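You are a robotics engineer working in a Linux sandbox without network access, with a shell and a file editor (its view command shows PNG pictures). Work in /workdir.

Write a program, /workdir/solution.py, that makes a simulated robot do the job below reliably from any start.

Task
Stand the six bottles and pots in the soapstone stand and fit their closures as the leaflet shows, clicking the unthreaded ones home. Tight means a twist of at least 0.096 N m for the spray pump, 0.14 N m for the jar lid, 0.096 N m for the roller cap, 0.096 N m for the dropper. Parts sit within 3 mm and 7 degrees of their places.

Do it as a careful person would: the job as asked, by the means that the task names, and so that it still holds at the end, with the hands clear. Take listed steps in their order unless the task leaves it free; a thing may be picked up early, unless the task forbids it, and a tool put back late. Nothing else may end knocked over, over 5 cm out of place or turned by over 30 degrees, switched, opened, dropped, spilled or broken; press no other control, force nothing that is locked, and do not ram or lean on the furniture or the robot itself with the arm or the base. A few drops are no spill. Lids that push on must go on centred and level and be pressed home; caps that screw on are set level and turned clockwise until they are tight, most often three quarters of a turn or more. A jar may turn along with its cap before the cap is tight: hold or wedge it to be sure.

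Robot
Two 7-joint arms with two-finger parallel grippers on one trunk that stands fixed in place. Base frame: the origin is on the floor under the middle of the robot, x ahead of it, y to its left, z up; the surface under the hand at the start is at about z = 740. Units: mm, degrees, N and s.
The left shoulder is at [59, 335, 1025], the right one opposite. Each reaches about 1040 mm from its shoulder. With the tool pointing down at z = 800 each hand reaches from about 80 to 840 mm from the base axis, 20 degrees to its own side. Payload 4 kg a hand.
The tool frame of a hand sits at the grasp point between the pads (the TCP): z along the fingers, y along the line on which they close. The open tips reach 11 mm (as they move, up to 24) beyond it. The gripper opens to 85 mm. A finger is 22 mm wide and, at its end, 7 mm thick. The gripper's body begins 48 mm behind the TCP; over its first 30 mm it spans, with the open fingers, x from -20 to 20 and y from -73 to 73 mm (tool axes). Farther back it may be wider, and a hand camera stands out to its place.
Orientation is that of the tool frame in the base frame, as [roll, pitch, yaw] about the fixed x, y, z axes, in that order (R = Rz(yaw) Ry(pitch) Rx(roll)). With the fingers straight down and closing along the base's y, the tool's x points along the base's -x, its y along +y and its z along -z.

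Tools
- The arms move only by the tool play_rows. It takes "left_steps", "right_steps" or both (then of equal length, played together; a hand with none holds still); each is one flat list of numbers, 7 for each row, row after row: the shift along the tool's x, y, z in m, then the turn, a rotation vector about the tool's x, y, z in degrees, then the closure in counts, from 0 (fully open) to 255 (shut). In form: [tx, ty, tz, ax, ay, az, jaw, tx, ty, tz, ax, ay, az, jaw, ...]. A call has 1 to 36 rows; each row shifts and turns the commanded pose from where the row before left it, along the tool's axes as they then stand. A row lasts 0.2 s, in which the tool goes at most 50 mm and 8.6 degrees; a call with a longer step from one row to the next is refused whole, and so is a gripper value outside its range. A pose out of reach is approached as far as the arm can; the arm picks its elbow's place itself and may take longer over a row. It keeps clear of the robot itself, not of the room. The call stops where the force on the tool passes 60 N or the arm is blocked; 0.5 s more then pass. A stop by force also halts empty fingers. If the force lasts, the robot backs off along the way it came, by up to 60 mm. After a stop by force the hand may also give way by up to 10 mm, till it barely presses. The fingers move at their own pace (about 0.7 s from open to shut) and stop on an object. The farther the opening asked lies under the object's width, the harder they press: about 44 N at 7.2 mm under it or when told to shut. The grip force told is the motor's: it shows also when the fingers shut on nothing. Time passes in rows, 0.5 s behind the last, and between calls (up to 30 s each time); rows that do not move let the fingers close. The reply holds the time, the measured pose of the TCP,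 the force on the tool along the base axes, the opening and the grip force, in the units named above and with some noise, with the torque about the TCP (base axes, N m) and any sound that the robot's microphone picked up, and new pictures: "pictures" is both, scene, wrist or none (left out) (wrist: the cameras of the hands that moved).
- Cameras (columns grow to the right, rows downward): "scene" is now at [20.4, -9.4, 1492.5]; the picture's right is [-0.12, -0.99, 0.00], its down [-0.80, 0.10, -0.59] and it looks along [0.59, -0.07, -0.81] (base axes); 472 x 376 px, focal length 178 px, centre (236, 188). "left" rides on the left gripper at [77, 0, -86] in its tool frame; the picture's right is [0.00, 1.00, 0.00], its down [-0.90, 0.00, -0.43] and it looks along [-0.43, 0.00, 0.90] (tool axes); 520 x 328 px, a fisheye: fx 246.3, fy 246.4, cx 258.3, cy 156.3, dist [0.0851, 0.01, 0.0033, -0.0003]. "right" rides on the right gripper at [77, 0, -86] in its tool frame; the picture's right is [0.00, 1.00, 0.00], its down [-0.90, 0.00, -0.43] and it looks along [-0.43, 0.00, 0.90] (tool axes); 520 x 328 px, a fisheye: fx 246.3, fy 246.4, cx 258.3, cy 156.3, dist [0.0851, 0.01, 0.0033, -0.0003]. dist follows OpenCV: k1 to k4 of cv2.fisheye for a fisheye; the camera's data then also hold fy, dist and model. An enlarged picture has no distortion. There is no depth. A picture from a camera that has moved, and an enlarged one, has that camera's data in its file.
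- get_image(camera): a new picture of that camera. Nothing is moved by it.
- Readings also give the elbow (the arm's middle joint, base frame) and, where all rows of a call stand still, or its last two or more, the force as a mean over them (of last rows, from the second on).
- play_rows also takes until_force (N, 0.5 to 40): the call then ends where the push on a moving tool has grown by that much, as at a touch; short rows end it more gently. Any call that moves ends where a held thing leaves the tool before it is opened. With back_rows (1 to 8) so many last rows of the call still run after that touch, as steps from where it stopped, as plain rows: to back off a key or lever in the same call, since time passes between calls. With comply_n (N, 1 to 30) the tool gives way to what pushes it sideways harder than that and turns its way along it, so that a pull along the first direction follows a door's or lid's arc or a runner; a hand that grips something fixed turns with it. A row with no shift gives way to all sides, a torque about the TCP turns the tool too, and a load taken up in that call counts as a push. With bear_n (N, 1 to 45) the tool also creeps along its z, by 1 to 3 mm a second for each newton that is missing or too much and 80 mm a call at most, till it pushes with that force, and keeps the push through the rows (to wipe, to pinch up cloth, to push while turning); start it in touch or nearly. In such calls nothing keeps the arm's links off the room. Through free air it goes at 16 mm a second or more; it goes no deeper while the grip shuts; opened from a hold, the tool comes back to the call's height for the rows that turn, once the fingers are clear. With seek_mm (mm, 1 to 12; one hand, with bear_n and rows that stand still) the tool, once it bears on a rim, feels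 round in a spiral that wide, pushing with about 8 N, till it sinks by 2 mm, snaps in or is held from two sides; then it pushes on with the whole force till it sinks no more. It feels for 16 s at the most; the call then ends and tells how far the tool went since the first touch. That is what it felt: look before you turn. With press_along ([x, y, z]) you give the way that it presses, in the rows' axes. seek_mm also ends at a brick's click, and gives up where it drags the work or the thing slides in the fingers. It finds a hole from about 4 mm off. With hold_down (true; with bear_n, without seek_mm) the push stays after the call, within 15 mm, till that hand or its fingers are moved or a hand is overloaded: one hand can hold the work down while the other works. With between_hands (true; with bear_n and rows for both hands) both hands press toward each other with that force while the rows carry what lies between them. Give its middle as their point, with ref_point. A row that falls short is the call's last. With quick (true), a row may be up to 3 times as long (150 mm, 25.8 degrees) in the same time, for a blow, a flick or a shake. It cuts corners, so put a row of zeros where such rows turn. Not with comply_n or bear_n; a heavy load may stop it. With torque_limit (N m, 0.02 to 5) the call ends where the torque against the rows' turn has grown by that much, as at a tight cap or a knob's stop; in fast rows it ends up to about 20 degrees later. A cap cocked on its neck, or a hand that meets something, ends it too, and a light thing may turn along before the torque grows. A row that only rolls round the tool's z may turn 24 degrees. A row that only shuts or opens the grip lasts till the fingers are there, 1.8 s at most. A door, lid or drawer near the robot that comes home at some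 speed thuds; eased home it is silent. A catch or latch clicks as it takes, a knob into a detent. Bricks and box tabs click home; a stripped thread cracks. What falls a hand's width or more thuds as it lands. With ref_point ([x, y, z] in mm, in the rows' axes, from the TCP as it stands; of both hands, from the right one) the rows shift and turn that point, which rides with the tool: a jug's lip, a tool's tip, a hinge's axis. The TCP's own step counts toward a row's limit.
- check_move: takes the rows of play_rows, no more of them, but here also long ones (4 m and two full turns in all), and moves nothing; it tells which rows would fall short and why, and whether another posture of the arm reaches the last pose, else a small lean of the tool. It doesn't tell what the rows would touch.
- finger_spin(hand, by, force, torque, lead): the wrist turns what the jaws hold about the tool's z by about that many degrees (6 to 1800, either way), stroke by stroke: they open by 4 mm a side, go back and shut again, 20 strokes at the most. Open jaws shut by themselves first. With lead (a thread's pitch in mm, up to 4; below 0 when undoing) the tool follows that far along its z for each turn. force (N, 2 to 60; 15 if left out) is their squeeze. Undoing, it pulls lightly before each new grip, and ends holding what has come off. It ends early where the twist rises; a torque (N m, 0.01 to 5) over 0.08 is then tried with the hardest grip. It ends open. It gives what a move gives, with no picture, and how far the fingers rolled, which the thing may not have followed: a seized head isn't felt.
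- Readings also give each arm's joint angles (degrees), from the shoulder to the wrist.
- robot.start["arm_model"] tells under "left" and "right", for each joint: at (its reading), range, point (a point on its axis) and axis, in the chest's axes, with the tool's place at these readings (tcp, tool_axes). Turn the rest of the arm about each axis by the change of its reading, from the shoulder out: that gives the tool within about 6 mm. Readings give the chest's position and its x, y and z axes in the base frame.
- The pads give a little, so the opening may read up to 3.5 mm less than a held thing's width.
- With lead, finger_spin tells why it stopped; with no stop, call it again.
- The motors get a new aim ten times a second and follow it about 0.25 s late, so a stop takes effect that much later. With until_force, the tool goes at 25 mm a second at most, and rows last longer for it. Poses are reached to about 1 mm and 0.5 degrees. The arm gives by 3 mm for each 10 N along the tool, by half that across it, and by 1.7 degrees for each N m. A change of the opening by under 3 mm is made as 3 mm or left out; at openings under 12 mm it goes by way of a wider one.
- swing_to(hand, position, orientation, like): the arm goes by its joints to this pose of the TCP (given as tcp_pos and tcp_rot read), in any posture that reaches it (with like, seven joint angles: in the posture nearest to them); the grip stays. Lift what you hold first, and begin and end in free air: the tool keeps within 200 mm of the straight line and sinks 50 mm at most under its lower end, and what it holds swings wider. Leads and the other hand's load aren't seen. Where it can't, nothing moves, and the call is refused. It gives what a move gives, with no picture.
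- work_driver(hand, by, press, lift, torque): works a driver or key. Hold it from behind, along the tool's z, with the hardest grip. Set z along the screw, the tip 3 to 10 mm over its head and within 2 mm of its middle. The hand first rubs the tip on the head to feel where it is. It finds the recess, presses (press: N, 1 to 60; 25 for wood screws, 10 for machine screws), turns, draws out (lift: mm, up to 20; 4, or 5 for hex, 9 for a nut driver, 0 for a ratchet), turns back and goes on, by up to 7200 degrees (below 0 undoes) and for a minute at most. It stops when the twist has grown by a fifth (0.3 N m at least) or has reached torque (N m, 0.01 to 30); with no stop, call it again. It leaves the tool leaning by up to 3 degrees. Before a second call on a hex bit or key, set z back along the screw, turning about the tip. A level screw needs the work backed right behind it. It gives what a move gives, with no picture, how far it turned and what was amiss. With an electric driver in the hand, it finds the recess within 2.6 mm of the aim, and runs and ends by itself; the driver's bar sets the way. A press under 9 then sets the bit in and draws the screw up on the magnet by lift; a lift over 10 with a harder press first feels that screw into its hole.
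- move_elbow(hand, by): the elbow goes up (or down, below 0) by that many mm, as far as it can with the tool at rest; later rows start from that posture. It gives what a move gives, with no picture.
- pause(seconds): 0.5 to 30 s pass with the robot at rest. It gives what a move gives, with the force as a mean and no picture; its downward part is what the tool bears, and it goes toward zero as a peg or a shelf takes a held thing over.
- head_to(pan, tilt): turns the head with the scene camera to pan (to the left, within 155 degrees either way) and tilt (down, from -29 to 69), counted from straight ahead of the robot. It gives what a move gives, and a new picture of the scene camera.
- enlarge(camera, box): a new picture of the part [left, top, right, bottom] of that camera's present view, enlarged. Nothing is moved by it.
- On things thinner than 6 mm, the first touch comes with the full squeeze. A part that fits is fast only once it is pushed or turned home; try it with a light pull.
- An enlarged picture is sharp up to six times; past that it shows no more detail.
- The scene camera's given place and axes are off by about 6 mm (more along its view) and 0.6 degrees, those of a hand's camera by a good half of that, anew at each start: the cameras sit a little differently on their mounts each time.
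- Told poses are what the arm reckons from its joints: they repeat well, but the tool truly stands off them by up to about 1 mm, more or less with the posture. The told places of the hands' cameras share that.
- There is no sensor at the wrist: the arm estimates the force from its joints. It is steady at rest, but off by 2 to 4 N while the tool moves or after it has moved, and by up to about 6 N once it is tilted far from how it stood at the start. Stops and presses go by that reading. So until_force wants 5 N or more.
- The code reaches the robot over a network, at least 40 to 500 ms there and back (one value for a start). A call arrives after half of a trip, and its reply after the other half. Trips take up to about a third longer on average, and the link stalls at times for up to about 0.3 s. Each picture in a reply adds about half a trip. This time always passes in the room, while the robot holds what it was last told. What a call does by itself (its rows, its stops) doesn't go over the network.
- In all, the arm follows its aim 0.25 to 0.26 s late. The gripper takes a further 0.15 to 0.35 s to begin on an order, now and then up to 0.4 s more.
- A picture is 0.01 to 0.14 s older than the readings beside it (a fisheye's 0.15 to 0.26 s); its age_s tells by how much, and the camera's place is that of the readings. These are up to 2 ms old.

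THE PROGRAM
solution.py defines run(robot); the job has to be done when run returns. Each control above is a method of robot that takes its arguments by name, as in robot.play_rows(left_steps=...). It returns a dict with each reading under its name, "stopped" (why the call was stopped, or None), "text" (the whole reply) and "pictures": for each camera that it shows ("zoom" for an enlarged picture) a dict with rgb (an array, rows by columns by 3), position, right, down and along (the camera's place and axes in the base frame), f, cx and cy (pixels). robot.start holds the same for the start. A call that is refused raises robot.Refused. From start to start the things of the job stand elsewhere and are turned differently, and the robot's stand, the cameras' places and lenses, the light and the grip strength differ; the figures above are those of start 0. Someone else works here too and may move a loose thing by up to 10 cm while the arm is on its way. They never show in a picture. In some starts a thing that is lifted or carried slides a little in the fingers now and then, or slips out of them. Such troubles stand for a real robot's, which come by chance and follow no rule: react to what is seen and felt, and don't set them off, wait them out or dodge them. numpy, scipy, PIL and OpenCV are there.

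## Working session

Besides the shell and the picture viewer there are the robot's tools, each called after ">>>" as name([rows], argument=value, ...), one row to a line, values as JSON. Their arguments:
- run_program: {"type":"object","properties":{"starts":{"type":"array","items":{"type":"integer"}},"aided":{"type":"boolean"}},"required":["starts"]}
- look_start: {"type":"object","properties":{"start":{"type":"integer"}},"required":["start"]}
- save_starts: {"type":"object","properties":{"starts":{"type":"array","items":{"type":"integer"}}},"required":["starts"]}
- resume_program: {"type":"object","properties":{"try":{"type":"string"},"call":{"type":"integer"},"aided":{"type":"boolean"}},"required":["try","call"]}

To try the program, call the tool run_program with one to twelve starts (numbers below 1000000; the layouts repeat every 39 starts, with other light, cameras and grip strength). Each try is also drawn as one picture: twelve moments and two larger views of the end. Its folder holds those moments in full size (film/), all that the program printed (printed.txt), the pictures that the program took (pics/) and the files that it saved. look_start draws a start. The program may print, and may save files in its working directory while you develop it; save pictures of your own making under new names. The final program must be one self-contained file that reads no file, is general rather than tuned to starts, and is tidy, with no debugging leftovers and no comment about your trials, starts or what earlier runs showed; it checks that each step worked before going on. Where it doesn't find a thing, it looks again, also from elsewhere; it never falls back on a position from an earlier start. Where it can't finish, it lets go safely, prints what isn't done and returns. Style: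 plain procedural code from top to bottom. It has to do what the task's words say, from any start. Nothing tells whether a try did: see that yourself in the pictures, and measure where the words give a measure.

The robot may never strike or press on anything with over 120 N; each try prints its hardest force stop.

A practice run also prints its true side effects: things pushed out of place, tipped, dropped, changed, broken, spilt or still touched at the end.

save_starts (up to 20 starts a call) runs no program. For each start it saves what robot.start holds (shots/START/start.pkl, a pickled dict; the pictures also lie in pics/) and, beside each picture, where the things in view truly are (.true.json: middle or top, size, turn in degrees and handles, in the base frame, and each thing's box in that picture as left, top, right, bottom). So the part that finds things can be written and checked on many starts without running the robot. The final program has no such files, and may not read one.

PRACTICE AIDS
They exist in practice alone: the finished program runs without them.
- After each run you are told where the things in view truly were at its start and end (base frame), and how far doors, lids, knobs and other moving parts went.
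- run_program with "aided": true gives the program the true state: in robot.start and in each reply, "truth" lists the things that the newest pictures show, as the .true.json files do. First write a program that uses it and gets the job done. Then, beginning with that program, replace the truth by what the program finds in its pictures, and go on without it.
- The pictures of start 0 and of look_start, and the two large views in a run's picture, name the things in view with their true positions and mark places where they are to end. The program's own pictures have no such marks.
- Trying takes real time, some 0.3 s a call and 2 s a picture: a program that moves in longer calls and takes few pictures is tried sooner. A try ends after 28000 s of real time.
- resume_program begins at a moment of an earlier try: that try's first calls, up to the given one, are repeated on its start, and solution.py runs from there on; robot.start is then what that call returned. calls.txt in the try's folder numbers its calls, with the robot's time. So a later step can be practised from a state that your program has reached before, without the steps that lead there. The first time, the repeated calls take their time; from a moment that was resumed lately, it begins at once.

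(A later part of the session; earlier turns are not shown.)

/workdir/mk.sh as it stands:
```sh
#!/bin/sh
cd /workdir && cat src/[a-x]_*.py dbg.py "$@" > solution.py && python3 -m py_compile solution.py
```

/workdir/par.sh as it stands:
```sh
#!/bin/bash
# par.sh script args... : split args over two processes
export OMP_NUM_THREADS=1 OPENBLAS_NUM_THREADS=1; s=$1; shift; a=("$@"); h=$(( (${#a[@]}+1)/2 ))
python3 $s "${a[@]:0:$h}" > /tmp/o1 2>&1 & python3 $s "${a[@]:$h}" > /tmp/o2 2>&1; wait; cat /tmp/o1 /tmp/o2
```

```bash
cd /workdir && cat src/e_room.py src/g_look.py src/h_track.py
```

```text
def table_picture(views, height, step):
    """The plane at a height as the views show it, and the place (x, y) of each of its cells."""
    places = np.stack(np.meshgrid(np.arange(100, 1250, step), np.arange(-1100, 1100, step), indexing="ij"), axis=-1)
    picture = np.zeros(places.shape[:2] + (3,), np.uint8)
    for view in views:
        pixels = project(view, np.dstack([places, np.full(places.shape[:2], height)]))
        picture[inside(view, pixels)] = sample(view["rgb"], pixels[inside(view, pixels)])
    return picture, places


def blobs(mask, least):
    count, labels, stats, _ = cv2.connectedComponentsWithStats(mask.astype(np.uint8))
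    order = sorted(range(1, count), key=lambda k: -stats[k, cv2.CC_STAT_AREA])
    return [labels == k for k in order if stats[k, cv2.CC_STAT_AREA] >= least]


def block(low, high):
    middle, half = np.add(low, high) / 2, np.subtract(high, low) / 2
    return prism(frame(np.eye(3), middle), half[0], half[1], -half[2], half[2])


def note_leaflet(foot, margin):
    """Note the leaflet's holder: a leaning card on a flat foot, and whatever may prop up its middle."""
    ROOM["leaflet"] = foot
    face, half = foot @ frame(turn([0, LEAFLET["lean"], 0]), [0, 0, 0]), LEAFLET["half"] + margin
    for name, pose, depth, wide, high in (("leaflet", face, 8, half, LEAFLET["high"]), ("leaflet's foot", foot, 100, half, 4),
                                          ("leaflet's prop", face, 60, half - 80, LEAFLET["high"])):
        ROOM["fixtures"][name] = prism(pose @ frame(np.eye(3), [depth, 0, 0]), depth + margin, wide, -30, high)


def find_room(views):
    """Find the table's top between the walls, the leaflet and the boards."""
    step, top = 4, ROOM["top"]
    picture, places = table_picture(views, top, step)
    shade = tint(cv2.GaussianBlur(picture, (0, 0), 0.8))
    x, y = places[..., 0], places[..., 1]
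    wood_tint = np.median(shade[(np.abs(x - 350) < 70) & (np.abs(y) < 250)], axis=0)
    wood = np.linalg.norm((shade - wood_tint) / [0.17, 0.32], axis=2) < 1
    wood = blobs(ndimage.binary_opening(wood, np.ones((2, 2))), 0)[0]
    front, back = x[wood.sum(axis=1) > 25, 0][[0, -1]]
    right, left = y[0, wood.sum(axis=0) > 25][[0, -1]]
    ROOM.update(low=np.array([front, right]), high=np.array([back, left]))
    fixtures = ROOM["fixtures"]
    fixtures["table"] = block([front, right - 500, top - 100], [back + 500, left + 500, top])
    fixtures["unseen things"] = block([front, right, top - 100], [back, left, top + 110])
    fixtures["back wall"] = block([back - 10, -2000, 0], [back + 500, 2000, 2500])
    fixtures["left wall"] = block([-500, left - 10, 0], [2000, left + 500, 2500])
    fixtures["window sill"] = block([back - 75, -2000, top + 320], [back + 500, 2000, top + 420])
    depth = np.where(wood, x, 0).max(axis=0)
    cut = (depth < back - 110) & (y[0] > right + 40) & (y[0] < left - 40)
    if cut.sum() < 25:
        raise Setback("the leaflet is not in view")
    foot = np.percentile(depth[cut], 55)
    span = y[0, blobs((cut & (depth < foot + 40))[None], 0)[0][0]]
    note_leaflet(frame(np.eye(3), [foot, span.mean(), top]), 20)
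    bare = (~wood & (shade[..., 0] < wood_tint[0] - 0.1) & (x < back - 60)).astype(np.float32)
    size = 2 * np.array(BOARD["half"]) // step
    within, around = (ndimage.uniform_filter(bare, size + extra) for extra in (-2, 6))
    fit = (2.2 * within - 1.2 * around) * ((places > ROOM["low"] + 130) & (places < ROOM["high"] - 130)).all(axis=2)
    for number in range(2):
        middle = places[np.unravel_index(fit.argmax(), fit.shape)]
        fit[(np.abs(places - middle) < 2 * np.array(BOARD["half"]) + 60).all(axis=2)] = 0
        ROOM["boards"][number] = frame(np.eye(3), [*middle, top + BOARD["high"]])
        fixtures[number] = prism(ROOM["boards"][number], *BOARD["half"], -BOARD["high"], 0)


def spot_stand(views):
    """The stand's rough pose, by the pattern of its dark pockets."""
    step, height = 3, ROOM["top"] + STAND["high"]
    picture, places = table_picture(views, height, step)
    grey = picture[..., 1:].mean(axis=2).astype(np.float32)
    grid = np.stack(np.meshgrid(*[np.arange(-48, 49) * step] * 2, indexing="ij"), axis=-1)
    on_table = ((places > ROOM["low"] + 60) & (places < ROOM["high"] - 60)).all(axis=2)[48:-48, 48:-48]
    best = (-1, None)
    for yaw in range(0, 360, 6):
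        local = grid @ turn([0, 0, yaw])[:2, :2]
        pattern = np.ones(grid.shape[:2], np.float32)
        for name, place in POCKETS.items():
            pattern[np.abs(local - place).max(axis=2) < PARTS[name]["radius"]] = 0
        mask = (np.abs(local) < STAND["half"]).all(axis=2).astype(np.float32)
        scores = np.nan_to_num(cv2.matchTemplate(grey, pattern, cv2.TM_CCOEFF_NORMED, mask=mask), posinf=0) * on_table
        row, column = np.unravel_index(scores.argmax(), scores.shape)
        if scores.max() > best[0]:
            best = (scores.max(), frame(turn([0, 0, yaw]), [*places[row + 48, column + 48], height]))
    return best


def corners(pose, half):
    return placed(pose, [[x * half[0], y * half[1], 0] for x in (-1, 1) for y in (-1, 1)])


def stand_views(hand):
    """Views of the stand from sides and distances as unlike as the hand can reach."""
    centre = POSES["stand"][:3, 3]
    poses = np.array([viewpoint(hand, centre + turn(UP * yaw) @ [0, aside, 0], distance, yaw, lean)
                      for yaw in range(0, 360, 30) for lean in (-10, 20, 50)
                      for distance, aside in ((260, 0), (340, 80), (340, -80))])
    prisms = obstacles(hand)
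    joints, cost = best_postures(hand, poses, angles(hand), prisms)
    usable = np.nonzero((cost < 3) & (nearest(poses, carried(hand), prisms).min(axis=1) > 16))[0]
    traits = np.c_[poses[:, :3, 0], 1.5 * poses[:, :3, 2], (poses[:, :3, 3] - centre) / 200]
    chosen = list(usable[np.argsort(cost[usable])[:1]])
    while 0 < len(chosen) < min(7, len(usable)):
        novelty = np.linalg.norm(traits[usable, None] - traits[chosen], axis=2).min(axis=1)
        chosen.append(usable[np.argmax(novelty / (3 + cost[usable]))])
    views = []
    for k in sorted(chosen, key=lambda k: joints[k, 6] + joints[k, 4]):
        try:
            travel(hand, poses[k], joints[k])
        except Setback:
            continue
        settle()
        views.append(photograph(hand, corners(POSES["stand"], np.add(STAND["half"], 12))))
    return views


def calibrate(hand, views):
    """Measure how the hand's camera sits on its mount, and how it shows the stand's colour."""
    sightings, shades = [], []
    for view in views:
        if match_edges("stand", POSES["stand"], view, 2)["seen"] < 0.7:
            continue
        seeds = [(0, 0, 0)] if sightings else itertools.product((0, 180), (0, -18, 18), (0, -18, 18))
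        tries = [POSES["stand"] @ frame(turn(UP * spin), [x, y, 0]) for spin, x, y in seeds]
        tries = [fit("stand", pose, [view], (14, 10, 6, 3), (15, 15, 4, 0.5, 0.5, 8)) for pose in tries]
        pose = max(tries, key=lambda guess: support("stand", guess, [view])[0])
        pose = fit("stand", pose, [view], (3, 2, 1.5, 1), (10, 10, 10, 2, 2, 2))
        if support("stand", pose, [view])[0] > 0.6:
            POSES["stand"] = level(pose)
            sightings.append((view["told"], inverse(view["pose"]) @ pose))
            pixels = project(view, placed(pose, [[x, y, 0] for x in (-42, -38, 38, 42) for y in range(-50, 60, 5)]))
            shades.append(sample(view["rgb"], pixels[inside(view, pixels)]))
    if len(sightings) < 4:
        raise Setback(f"the {hand} camera does not see the stand well")

    def errors_of(values):
        fix, stand = frame(turn(values[3:6]), values[:3]), POSES["stand"] @ frame(turn(UP * values[9]), values[6:9])
        errors = [values[:6] / [2.5, 2.5, 5, 0.35, 0.35, 0.35]]
        for told, seen in sightings:
            pose = told @ fix @ seen
            errors += [(pose[:3, 3] - stand[:3, 3]) / 0.4, turn_between(stand, pose) / [0.15, 0.15, 0.07]]
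        return np.concatenate(errors)

    values = optimize.least_squares(errors_of, np.zeros(10), loss="soft_l1", f_scale=1.5).x
    CAMERAS[hand].update(fix=frame(turn(values[3:6]), values[:3]), white=np.median(tint(np.concatenate(shades)), axis=0))
    POSES["stand"] = POSES["stand"] @ frame(turn(UP * values[9]), values[6:9])
    for view in views:
        view["pose"] = view["told"] @ CAMERAS[hand]["fix"]


def level(pose):
    return frame(turn(UP * np.degrees(np.arctan2(pose[1, 0], pose[0, 0]))), pose[:3, 3])


def survey(hand, yaw=0):
    """Overlapping views from above of the hand's half of the table."""
    engage(hand)
    middle = np.mean([pose[:3, 3] for pose in ROOM["boards"].values()], axis=0)
    side = 1 if hand == "left" else -1
    views = []
    for column, y in enumerate(middle[1] + side * np.array([40, 235, 430])):
        for x in (middle[0] + np.array([-290, -150, -10, 110]))[::-1 if column % 2 else 1]:
            target = np.array([x, min(y, ROOM["high"][1] - 150), ROOM["top"]])
            try:
                travel(hand, viewpoint(hand, target, 350, yaw, np.interp(x, [330, 450], [8, 25])))
            except Setback:
                continue
            settle()
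            views += [snap(hand, [left, 20, left + 170, 190]) for left in (93, 253)]
    return views


def measure_room(views):
    """Correct by the hands' views where the boards, the walls and the leaflet are."""
    drift = np.zeros(3)
    for key, rough in ROOM["boards"].items():
        ROOM["boards"][key] = fit("board", rough, views, (30, 20, 12, 6, 3, 1.5), (30, 30, 0.1, 0.03, 0.03, 3))
        ROOM["fixtures"][key] = prism(ROOM["boards"][key], *BOARD["half"], -BOARD["high"], 0)
        drift[:2] += (ROOM["boards"][key] - rough)[:2, 3] / 2
    for name in ("back wall", "left wall", "window sill"):
        ROOM["fixtures"][name][9:12] += drift
    ROOM.update(low=ROOM["low"] + drift[:2], high=ROOM["high"] + drift[:2])
    foot = fit("leaflet", shifted(ROOM["leaflet"], drift), views, (30, 20, 12, 6, 3, 1.5), (30, 30, 0.1, 0.05, 0.05, 2))
    note_leaflet(foot, 2 if support("leaflet", foot, views)[0] > 0.15 else 12)


def look_round(pan):
    """The head camera's views of the table, with the head turned on by some angle."""
    ahead, tilt = NOW["head pan, tilt"]
    whole = make_view(call("head_to", pan=ahead + pan, tilt=tilt)["pictures"]["scene"])
    views = [whole]
    for y in (300, -100, -500):
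        pixels = project(whole, ball(np.array([600, y, ROOM["top"]]), 330)[[0, 1, 3, 4]])
        box = np.clip([pixels.min(axis=0), pixels.max(axis=0)], 0, whole["rgb"].shape[1::-1])
        views.append(make_view(call("enlarge", camera="scene", box=box.astype(int).ravel().tolist())["pictures"]["zoom"]))
    return views


def begin(robot):
    LINK["robot"] = robot
    NOW.update(robot.start)
    learn_arms(robot.start)
    learn_cameras(robot.start)
    for shape in PARTS.values():
        prepare_shape(shape)
    ROOM.update(top=TABLE, boards={}, berths={}, fixtures={"trunk": block([-200, -200, 0], [90, 200, 1600]),
                                                           "table": block([150, -2000, 0], [2000, 2000, TABLE + 150]),
                                                           "shelf": block([-500, -2000, SHELF], [2000, 2000, 2500])})
    JAWS.update(left=85, right=85)
    for hand in HANDS:
        note_berth(hand)


def close_views(hand, centre, radius, count, skip=(), distance=215, facing=UP):
    """Enlarged views of a place from several directions, all more or less toward a given one."""
    engage(hand)
    mount = CAMERAS[hand]["mount"][:3, 3]
    rays = [turn(UP * side) @ turn([0, slant, 0]) @ UP for side in range(0, 360, 30) for slant in (18, 32, 44)]
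    hidden = np.array([blocked(ball(centre, radius / 2)[:5], np.tile(distance * ray, (5, 1)), obstacles(skip=skip)).mean()
                       for ray in rays])
    grips = [hand_down(yaw, lean) for yaw in range(0, 360, 30) for lean in (0, 20, 40)]
    poses = np.array([frame(grip, centre + distance * ray - grip @ mount) for ray in rays for grip in grips])
    rays, hidden = np.repeat(rays, len(grips), axis=0), np.repeat(hidden, len(grips))
    pixels = lens_pixels(hand, (ball(centre, radius) - poses[:, None, :3, 3]) @ poses[:, :3, :3])
    usable = np.nonzero(((pixels > [45, 6]) & (pixels < [475, 196])).all(axis=(1, 2)) & (rays @ facing > 0.35))[0]
    prisms = obstacles(hand)
    usable = usable[nearest(poses[usable], carried(hand), prisms).min(axis=1) > 22]
    poses, rays, hidden = poses[usable], rays[usable], hidden[usable]
    joints, cost = best_postures(hand, poses, angles(hand), prisms)
    cost += 5 * hidden + np.abs(rays[:, 2] - 0.82) * 3
    views, apart = [], np.full(len(poses), 55.0)
    for _ in range(count + 3):
        price = cost + np.abs(joints - angles(hand)).max(axis=1) / 45 - apart / 9
        if len(views) == count or not np.isfinite(price).any():
            break
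        k = price.argmin()
        cost[k] = np.inf
        try:
            travel(hand, poses[k], joints[k])
        except Setback:
            cost[np.abs(joints - joints[k]).max(axis=1) < 25] += 3
            continue
        settle()
        views.append(photograph(hand, ball(centre, radius)))
        apart = np.minimum(apart, np.degrees(np.arccos(np.clip(rays @ rays[k], -1, 1))))
    if len(views) < 2:
        raise Setback(f"the {hand} hand can't look at {centre.round()}")
    return views


def nearer_hand(place):
    """The hand to use at a place: the one that is out already, if it reaches well."""
    def span(hand):
        return np.linalg.norm(place[:2] - ARMS[hand]["point"][1, :2])

    busy = [hand for hand in HANDS if np.linalg.norm(tool(hand)[:3, 3] - REST[hand]) > 20 and span(hand) < 700]
    return min(busy or HANDS, key=span)


def bounds(name, pose):
    """Middle and radius of a ball round a thing."""
    shape = PARTS[name]
    return placed(pose, UP * shape["height"] / 2), np.hypot(shape["height"] / 2, 1.1 * shape["radius"])


def lettering(name, pose, views):
    """How much a bottle's side -y looks lettered; not a number if the views hardly show it."""
    half, top = PARTS[name]["radius"], PARTS[name]["rings"][2, 0]
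    patch = np.stack(np.broadcast_arrays(np.linspace(-0.5, 0.5, 30) * half, -half, np.linspace(0.56, 0.86, 20)[:, None] * top), axis=-1)
    points = placed(pose, patch).reshape(-1, 3)
    total = weight = 0.0
    for view in views:
        eye, pixels = view["pose"][:3, 3], project(view, points)
        shown = inside(view, pixels) & ~blocked(points, eye - points, screens(view, name))
        facing = max(0, -pose[:3, 1] @ unit(eye - points.mean(axis=0)) - 0.15) * (shown.mean() > 0.8)
        grey = np.log(sample(colours(view), pixels)[:, 0].reshape(20, 30) / np.float32(16) + 10)
        strokes = np.abs(grey - cv2.blur(grey, (7, 1))) > 0.05
        total += facing * (strokes.mean() + 0.5 * likeness("label", hues(view, pixels)).mean())
        weight += facing
    return total / weight if weight > 0.08 else np.nan


def turned_to_label(name, pose, views):
    """The pose of a standing bottle, turned so that its label is on the side -y; unseen sides are looked at if need be."""
    sides = [pose @ frame(turn(UP * spin), [0, 0, 0]) for spin in range(0, 360, 90)]
    centre, radius = bounds(name, pose)
    scores = [lettering(name, side, views) for side in sides]
    for k, facing in enumerate(-side[:3, 1] for side in sides):
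        if np.isnan(scores[k]) and np.nan_to_num(scores).max() < 0.42:
            try:
                views = views + close_views(nearer_hand(centre), centre, radius + 12, 2, [name, "stand"], facing=facing)
            except Setback:
                continue
            scores = [lettering(name, side, views) for side in sides]
    note("label", name, np.array(scores))
    return sides[np.nan_to_num(scores, nan=0.38).argmax()]


def plausible(name):
    """The merit from which a part counts as seen."""
    return 0.1 if name in MIRRORING else 0.18


def forget(name):
    LAST[name] = placed(POSES.pop(name), PARTS[name]["middle"])


def inspect(name):
    """Look closely at a loose part where it is thought to be and note its best pose there; returns the merit."""
    centre, radius = bounds(name, POSES[name])
    views = close_views(nearer_hand(centre), centre, radius + 12, 4, [name])
    found = [refined(name, POSES[name], views), search_at(name, placed(POSES[name], PARTS[name]["middle"]), views, count=8)]
    if SLEEVED.get(name) in POSES and np.linalg.norm(POSES[SLEEVED[name]][:2, 3] - centre[:2]) < 12:
        found.append(search_sleeve(name, views))
    score, pose = max(found, key=lambda pair: pair[0])
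    note("inspect", name, score, pose, [f[0] for f in found])
    POSES[name] = pose
    if name in LABELLED and score > plausible(name) and pose[2, 2] > 0.9:
        POSES[name] = turned_to_label(name, pose, views)
    return score


def review(views):
    """Forget the loose parts that some views don't show where they were, and look in them for all that is missing."""
    for name in [name for name in GRIPS if name in POSES and name not in DONE]:
        shown = views_of(POSES[name][:3, 3], views, 5)
        if sum(match_edges(name, POSES[name], view, 1)["seen"] for view in shown) > 2.5 and \
                refined(name, POSES[name], shown)[0] < 0.4 * plausible(name):
            note("review drops", name)
            forget(name)
    return search([name for name in PARTS if name not in POSES], views)


def confirm(name, doubts, tried):
    """Look closely at the places where a part may be, adding them to those tried; True once it is seen."""
    poses = [POSES.pop(name)] if name in POSES else []
    for pose in poses + [pose for part, pose in doubts if part == name][:3]:
        if all(np.linalg.norm(bounds(name, pose)[0] - bounds(name, earlier)[0]) > 10 for _, earlier in tried):
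            POSES[name] = pose
            try:
                score = inspect(name)
            except Setback:
                score = 0.0
            if score > 1.4 * plausible(name):
                return True
            tried.append((score, POSES.pop(name)))
    return False


def hunt(name, doubts=()):
    """Look for a part: round where it was last known, then all over the table, and again from other sides."""
    tried = []
    if confirm(name, doubts, tried):
        return
    for yaw in [None] * (name in LAST) + [35, -35, 0]:
        if yaw is None:
            place = np.array([*LAST[name][:2], ROOM["top"] + 20])
            views = close_views(nearer_hand(place), place, 118, 5, distance=345)
        else:
            views = [view for hand in HANDS for view in survey(hand, yaw)]
        doubts = review(views)
        note("hunt", name, yaw, POSES.get(name), [pose for part, pose in doubts if part == name])
        if confirm(name, doubts, tried):
            return
        score, pose = max(tried, key=lambda pair: pair[0], default=(0, None))
        if yaw is not None and score > plausible(name):
            POSES[name] = pose
            return
    raise Setback(f"the {name} is nowhere to be seen")


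def locate(name):
    """Make sure of a loose part's pose."""
    if name in POSES and inspect(name) < plausible(name):
        forget(name)
    if name not in POSES:
        hunt(name)


def check_stand():
    """See that the stand is where it was; if it isn't, look for it nearby and note that all in it has moved along."""
    def sought(pose, shown):
        pose = fit("stand", pose, shown, (14, 9, 5, 2.5, 1.2), (15, 15, 0.2, 0.02, 0.02, 8))
        return support("stand", pose, shown)[0], pose

    was = POSES["stand"]
    views = close_views(nearer_hand(was[:3, 3]), was[:3, 3], 135, 3, ["stand", *DONE], 400)
    score, pose = sought(was, views)
    if score < 0.5:
        steps = range(-100, 101, 20)
        seeds = [was @ frame(turn(UP * spin), [x, y, 0]) for x, y, spin in itertools.product(steps, steps, (0, -12, 12))]
        likely = sorted((sought(seed, views[:1]) for seed in seeds), key=lambda pair: -pair[0])[:12]
        score, pose = max((sought(seed, views) for _, seed in likely), key=lambda pair: pair[0])
    note("stand", score, pose, was)
    if score > 0.5 and np.linalg.norm(corners(pose, STAND["half"]) - corners(was, STAND["half"]), axis=1).max() > 3:
        POSES.update({name: pose @ inverse(was) @ POSES[name] for name in ["stand", *DONE]})


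def look_over(pan):
    """Find the table, calibrate both hands' cameras and find all things."""
    for hand in HANDS[::-1]:
        rest(hand)
    views = look_round(pan)
    find_room(views)
    POSES.clear()
    POSES["stand"] = spot_stand(views)[1]
    views = []
    for hand in HANDS:
        engage(hand)
        close, wide = stand_views(hand), survey(hand)
        calibrate(hand, close + wide)
        views += wide
    measure_room(views)
    find_towel(views)
    del ROOM["fixtures"]["unseen things"]
    doubts = search(list(PARTS), views)
    note("missing", [name for name in PARTS if name not in POSES])
    for name in [*SLEEVES, *GRIPS]:
        if name not in POSES:
            confirm(name, doubts, [])
    if any(name not in POSES for name in PARTS):
        doubts = review([view for hand in HANDS[::-1] for view in survey(hand, -35)])
        for name in [*SLEEVES, *GRIPS]:
            if name not in POSES:
                confirm(name, doubts, [])
```

```bash
cd /workdir && ls found && timeout 570 ./par.sh fake.py 0 1 6 7 2>&1 | cut -c1-300
```

```text
0.pkl
1.pkl
10.pkl
11.pkl
12.pkl
13.pkl
14.pkl
15.pkl
16.pkl
17.pkl
18.pkl
19.pkl
2.pkl
21.pkl
27.pkl
3.pkl
30.pkl
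33.pkl
4.pkl
5.pkl
6.pkl
7.pkl
8.pkl
9.pkl
== 0 151s swings 111
   roller bottle: r c6 w26 pl13 0>0 z29 ; r c6 w26 pl13 50>40 z25 ; r c1 w26 pl13 0>0 z18
   rose water bo: l c4 w36 pl13 15>15 z36 ; r c11 w17 pl13 60>30 z71 ; r c2 w36 pl13 10>10 z25
== 1 63s swings 104
   rose water bo: 
== 6 68s swings 124
   rose water bo: l c3 w36 pl13 15>15 z44 ; r c6 w36 pl13 50>40 z31 ; r c2 w36 pl13 10>10 z25
== 7 60s swings 99
   rose water bo: l c4 w36 pl13 15>15 z44 ; l c9 w36 pl13 30>60 z41 ; r c1 w36 pl13 10>10 z25
```

```bash
cd /workdir && ./mk.sh x5.py && cp -r src old/src_026 && cat sh.sh sum.sh
```

```text
#!/bin/bash
# show notes compactly: sh.sh RUN [from] [to]
sed -n "${2:-1},${3:-\$}p" /workdir/runs/$1/notes.txt | sed -E 's/(left|right) joints allow a turn about the tool.s z of: \[[^]]*\]//; s/(left|right) joints allow.*//; s/stopped in row ([0-9]+) \((left|right) hand\): the force on the tool changed[^/]*/TOUCH\1/; s/stopped in row ([0-9]+) \((left|right) hand\): the torque grew[^/]*/TORQUE\1/; s/ None / /; s/\[ +/[/g; s/ +/ /g' | grep -v CHECKPOINT | cut -c1-${W:-210}
#!/bin/bash
# sum.sh RUN : the essentials of a try
W=${W:-150} /workdir/sh.sh $1 | grep -E "SETBACK|ERROR|REFUSED|heard|pressed|TRUE|screwed| down |hunt|nudged|review|missing|moves" | grep -v "put down" | sed -E 's/ v[0-9]+ / /' | cut -c1-${W:-150}
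```

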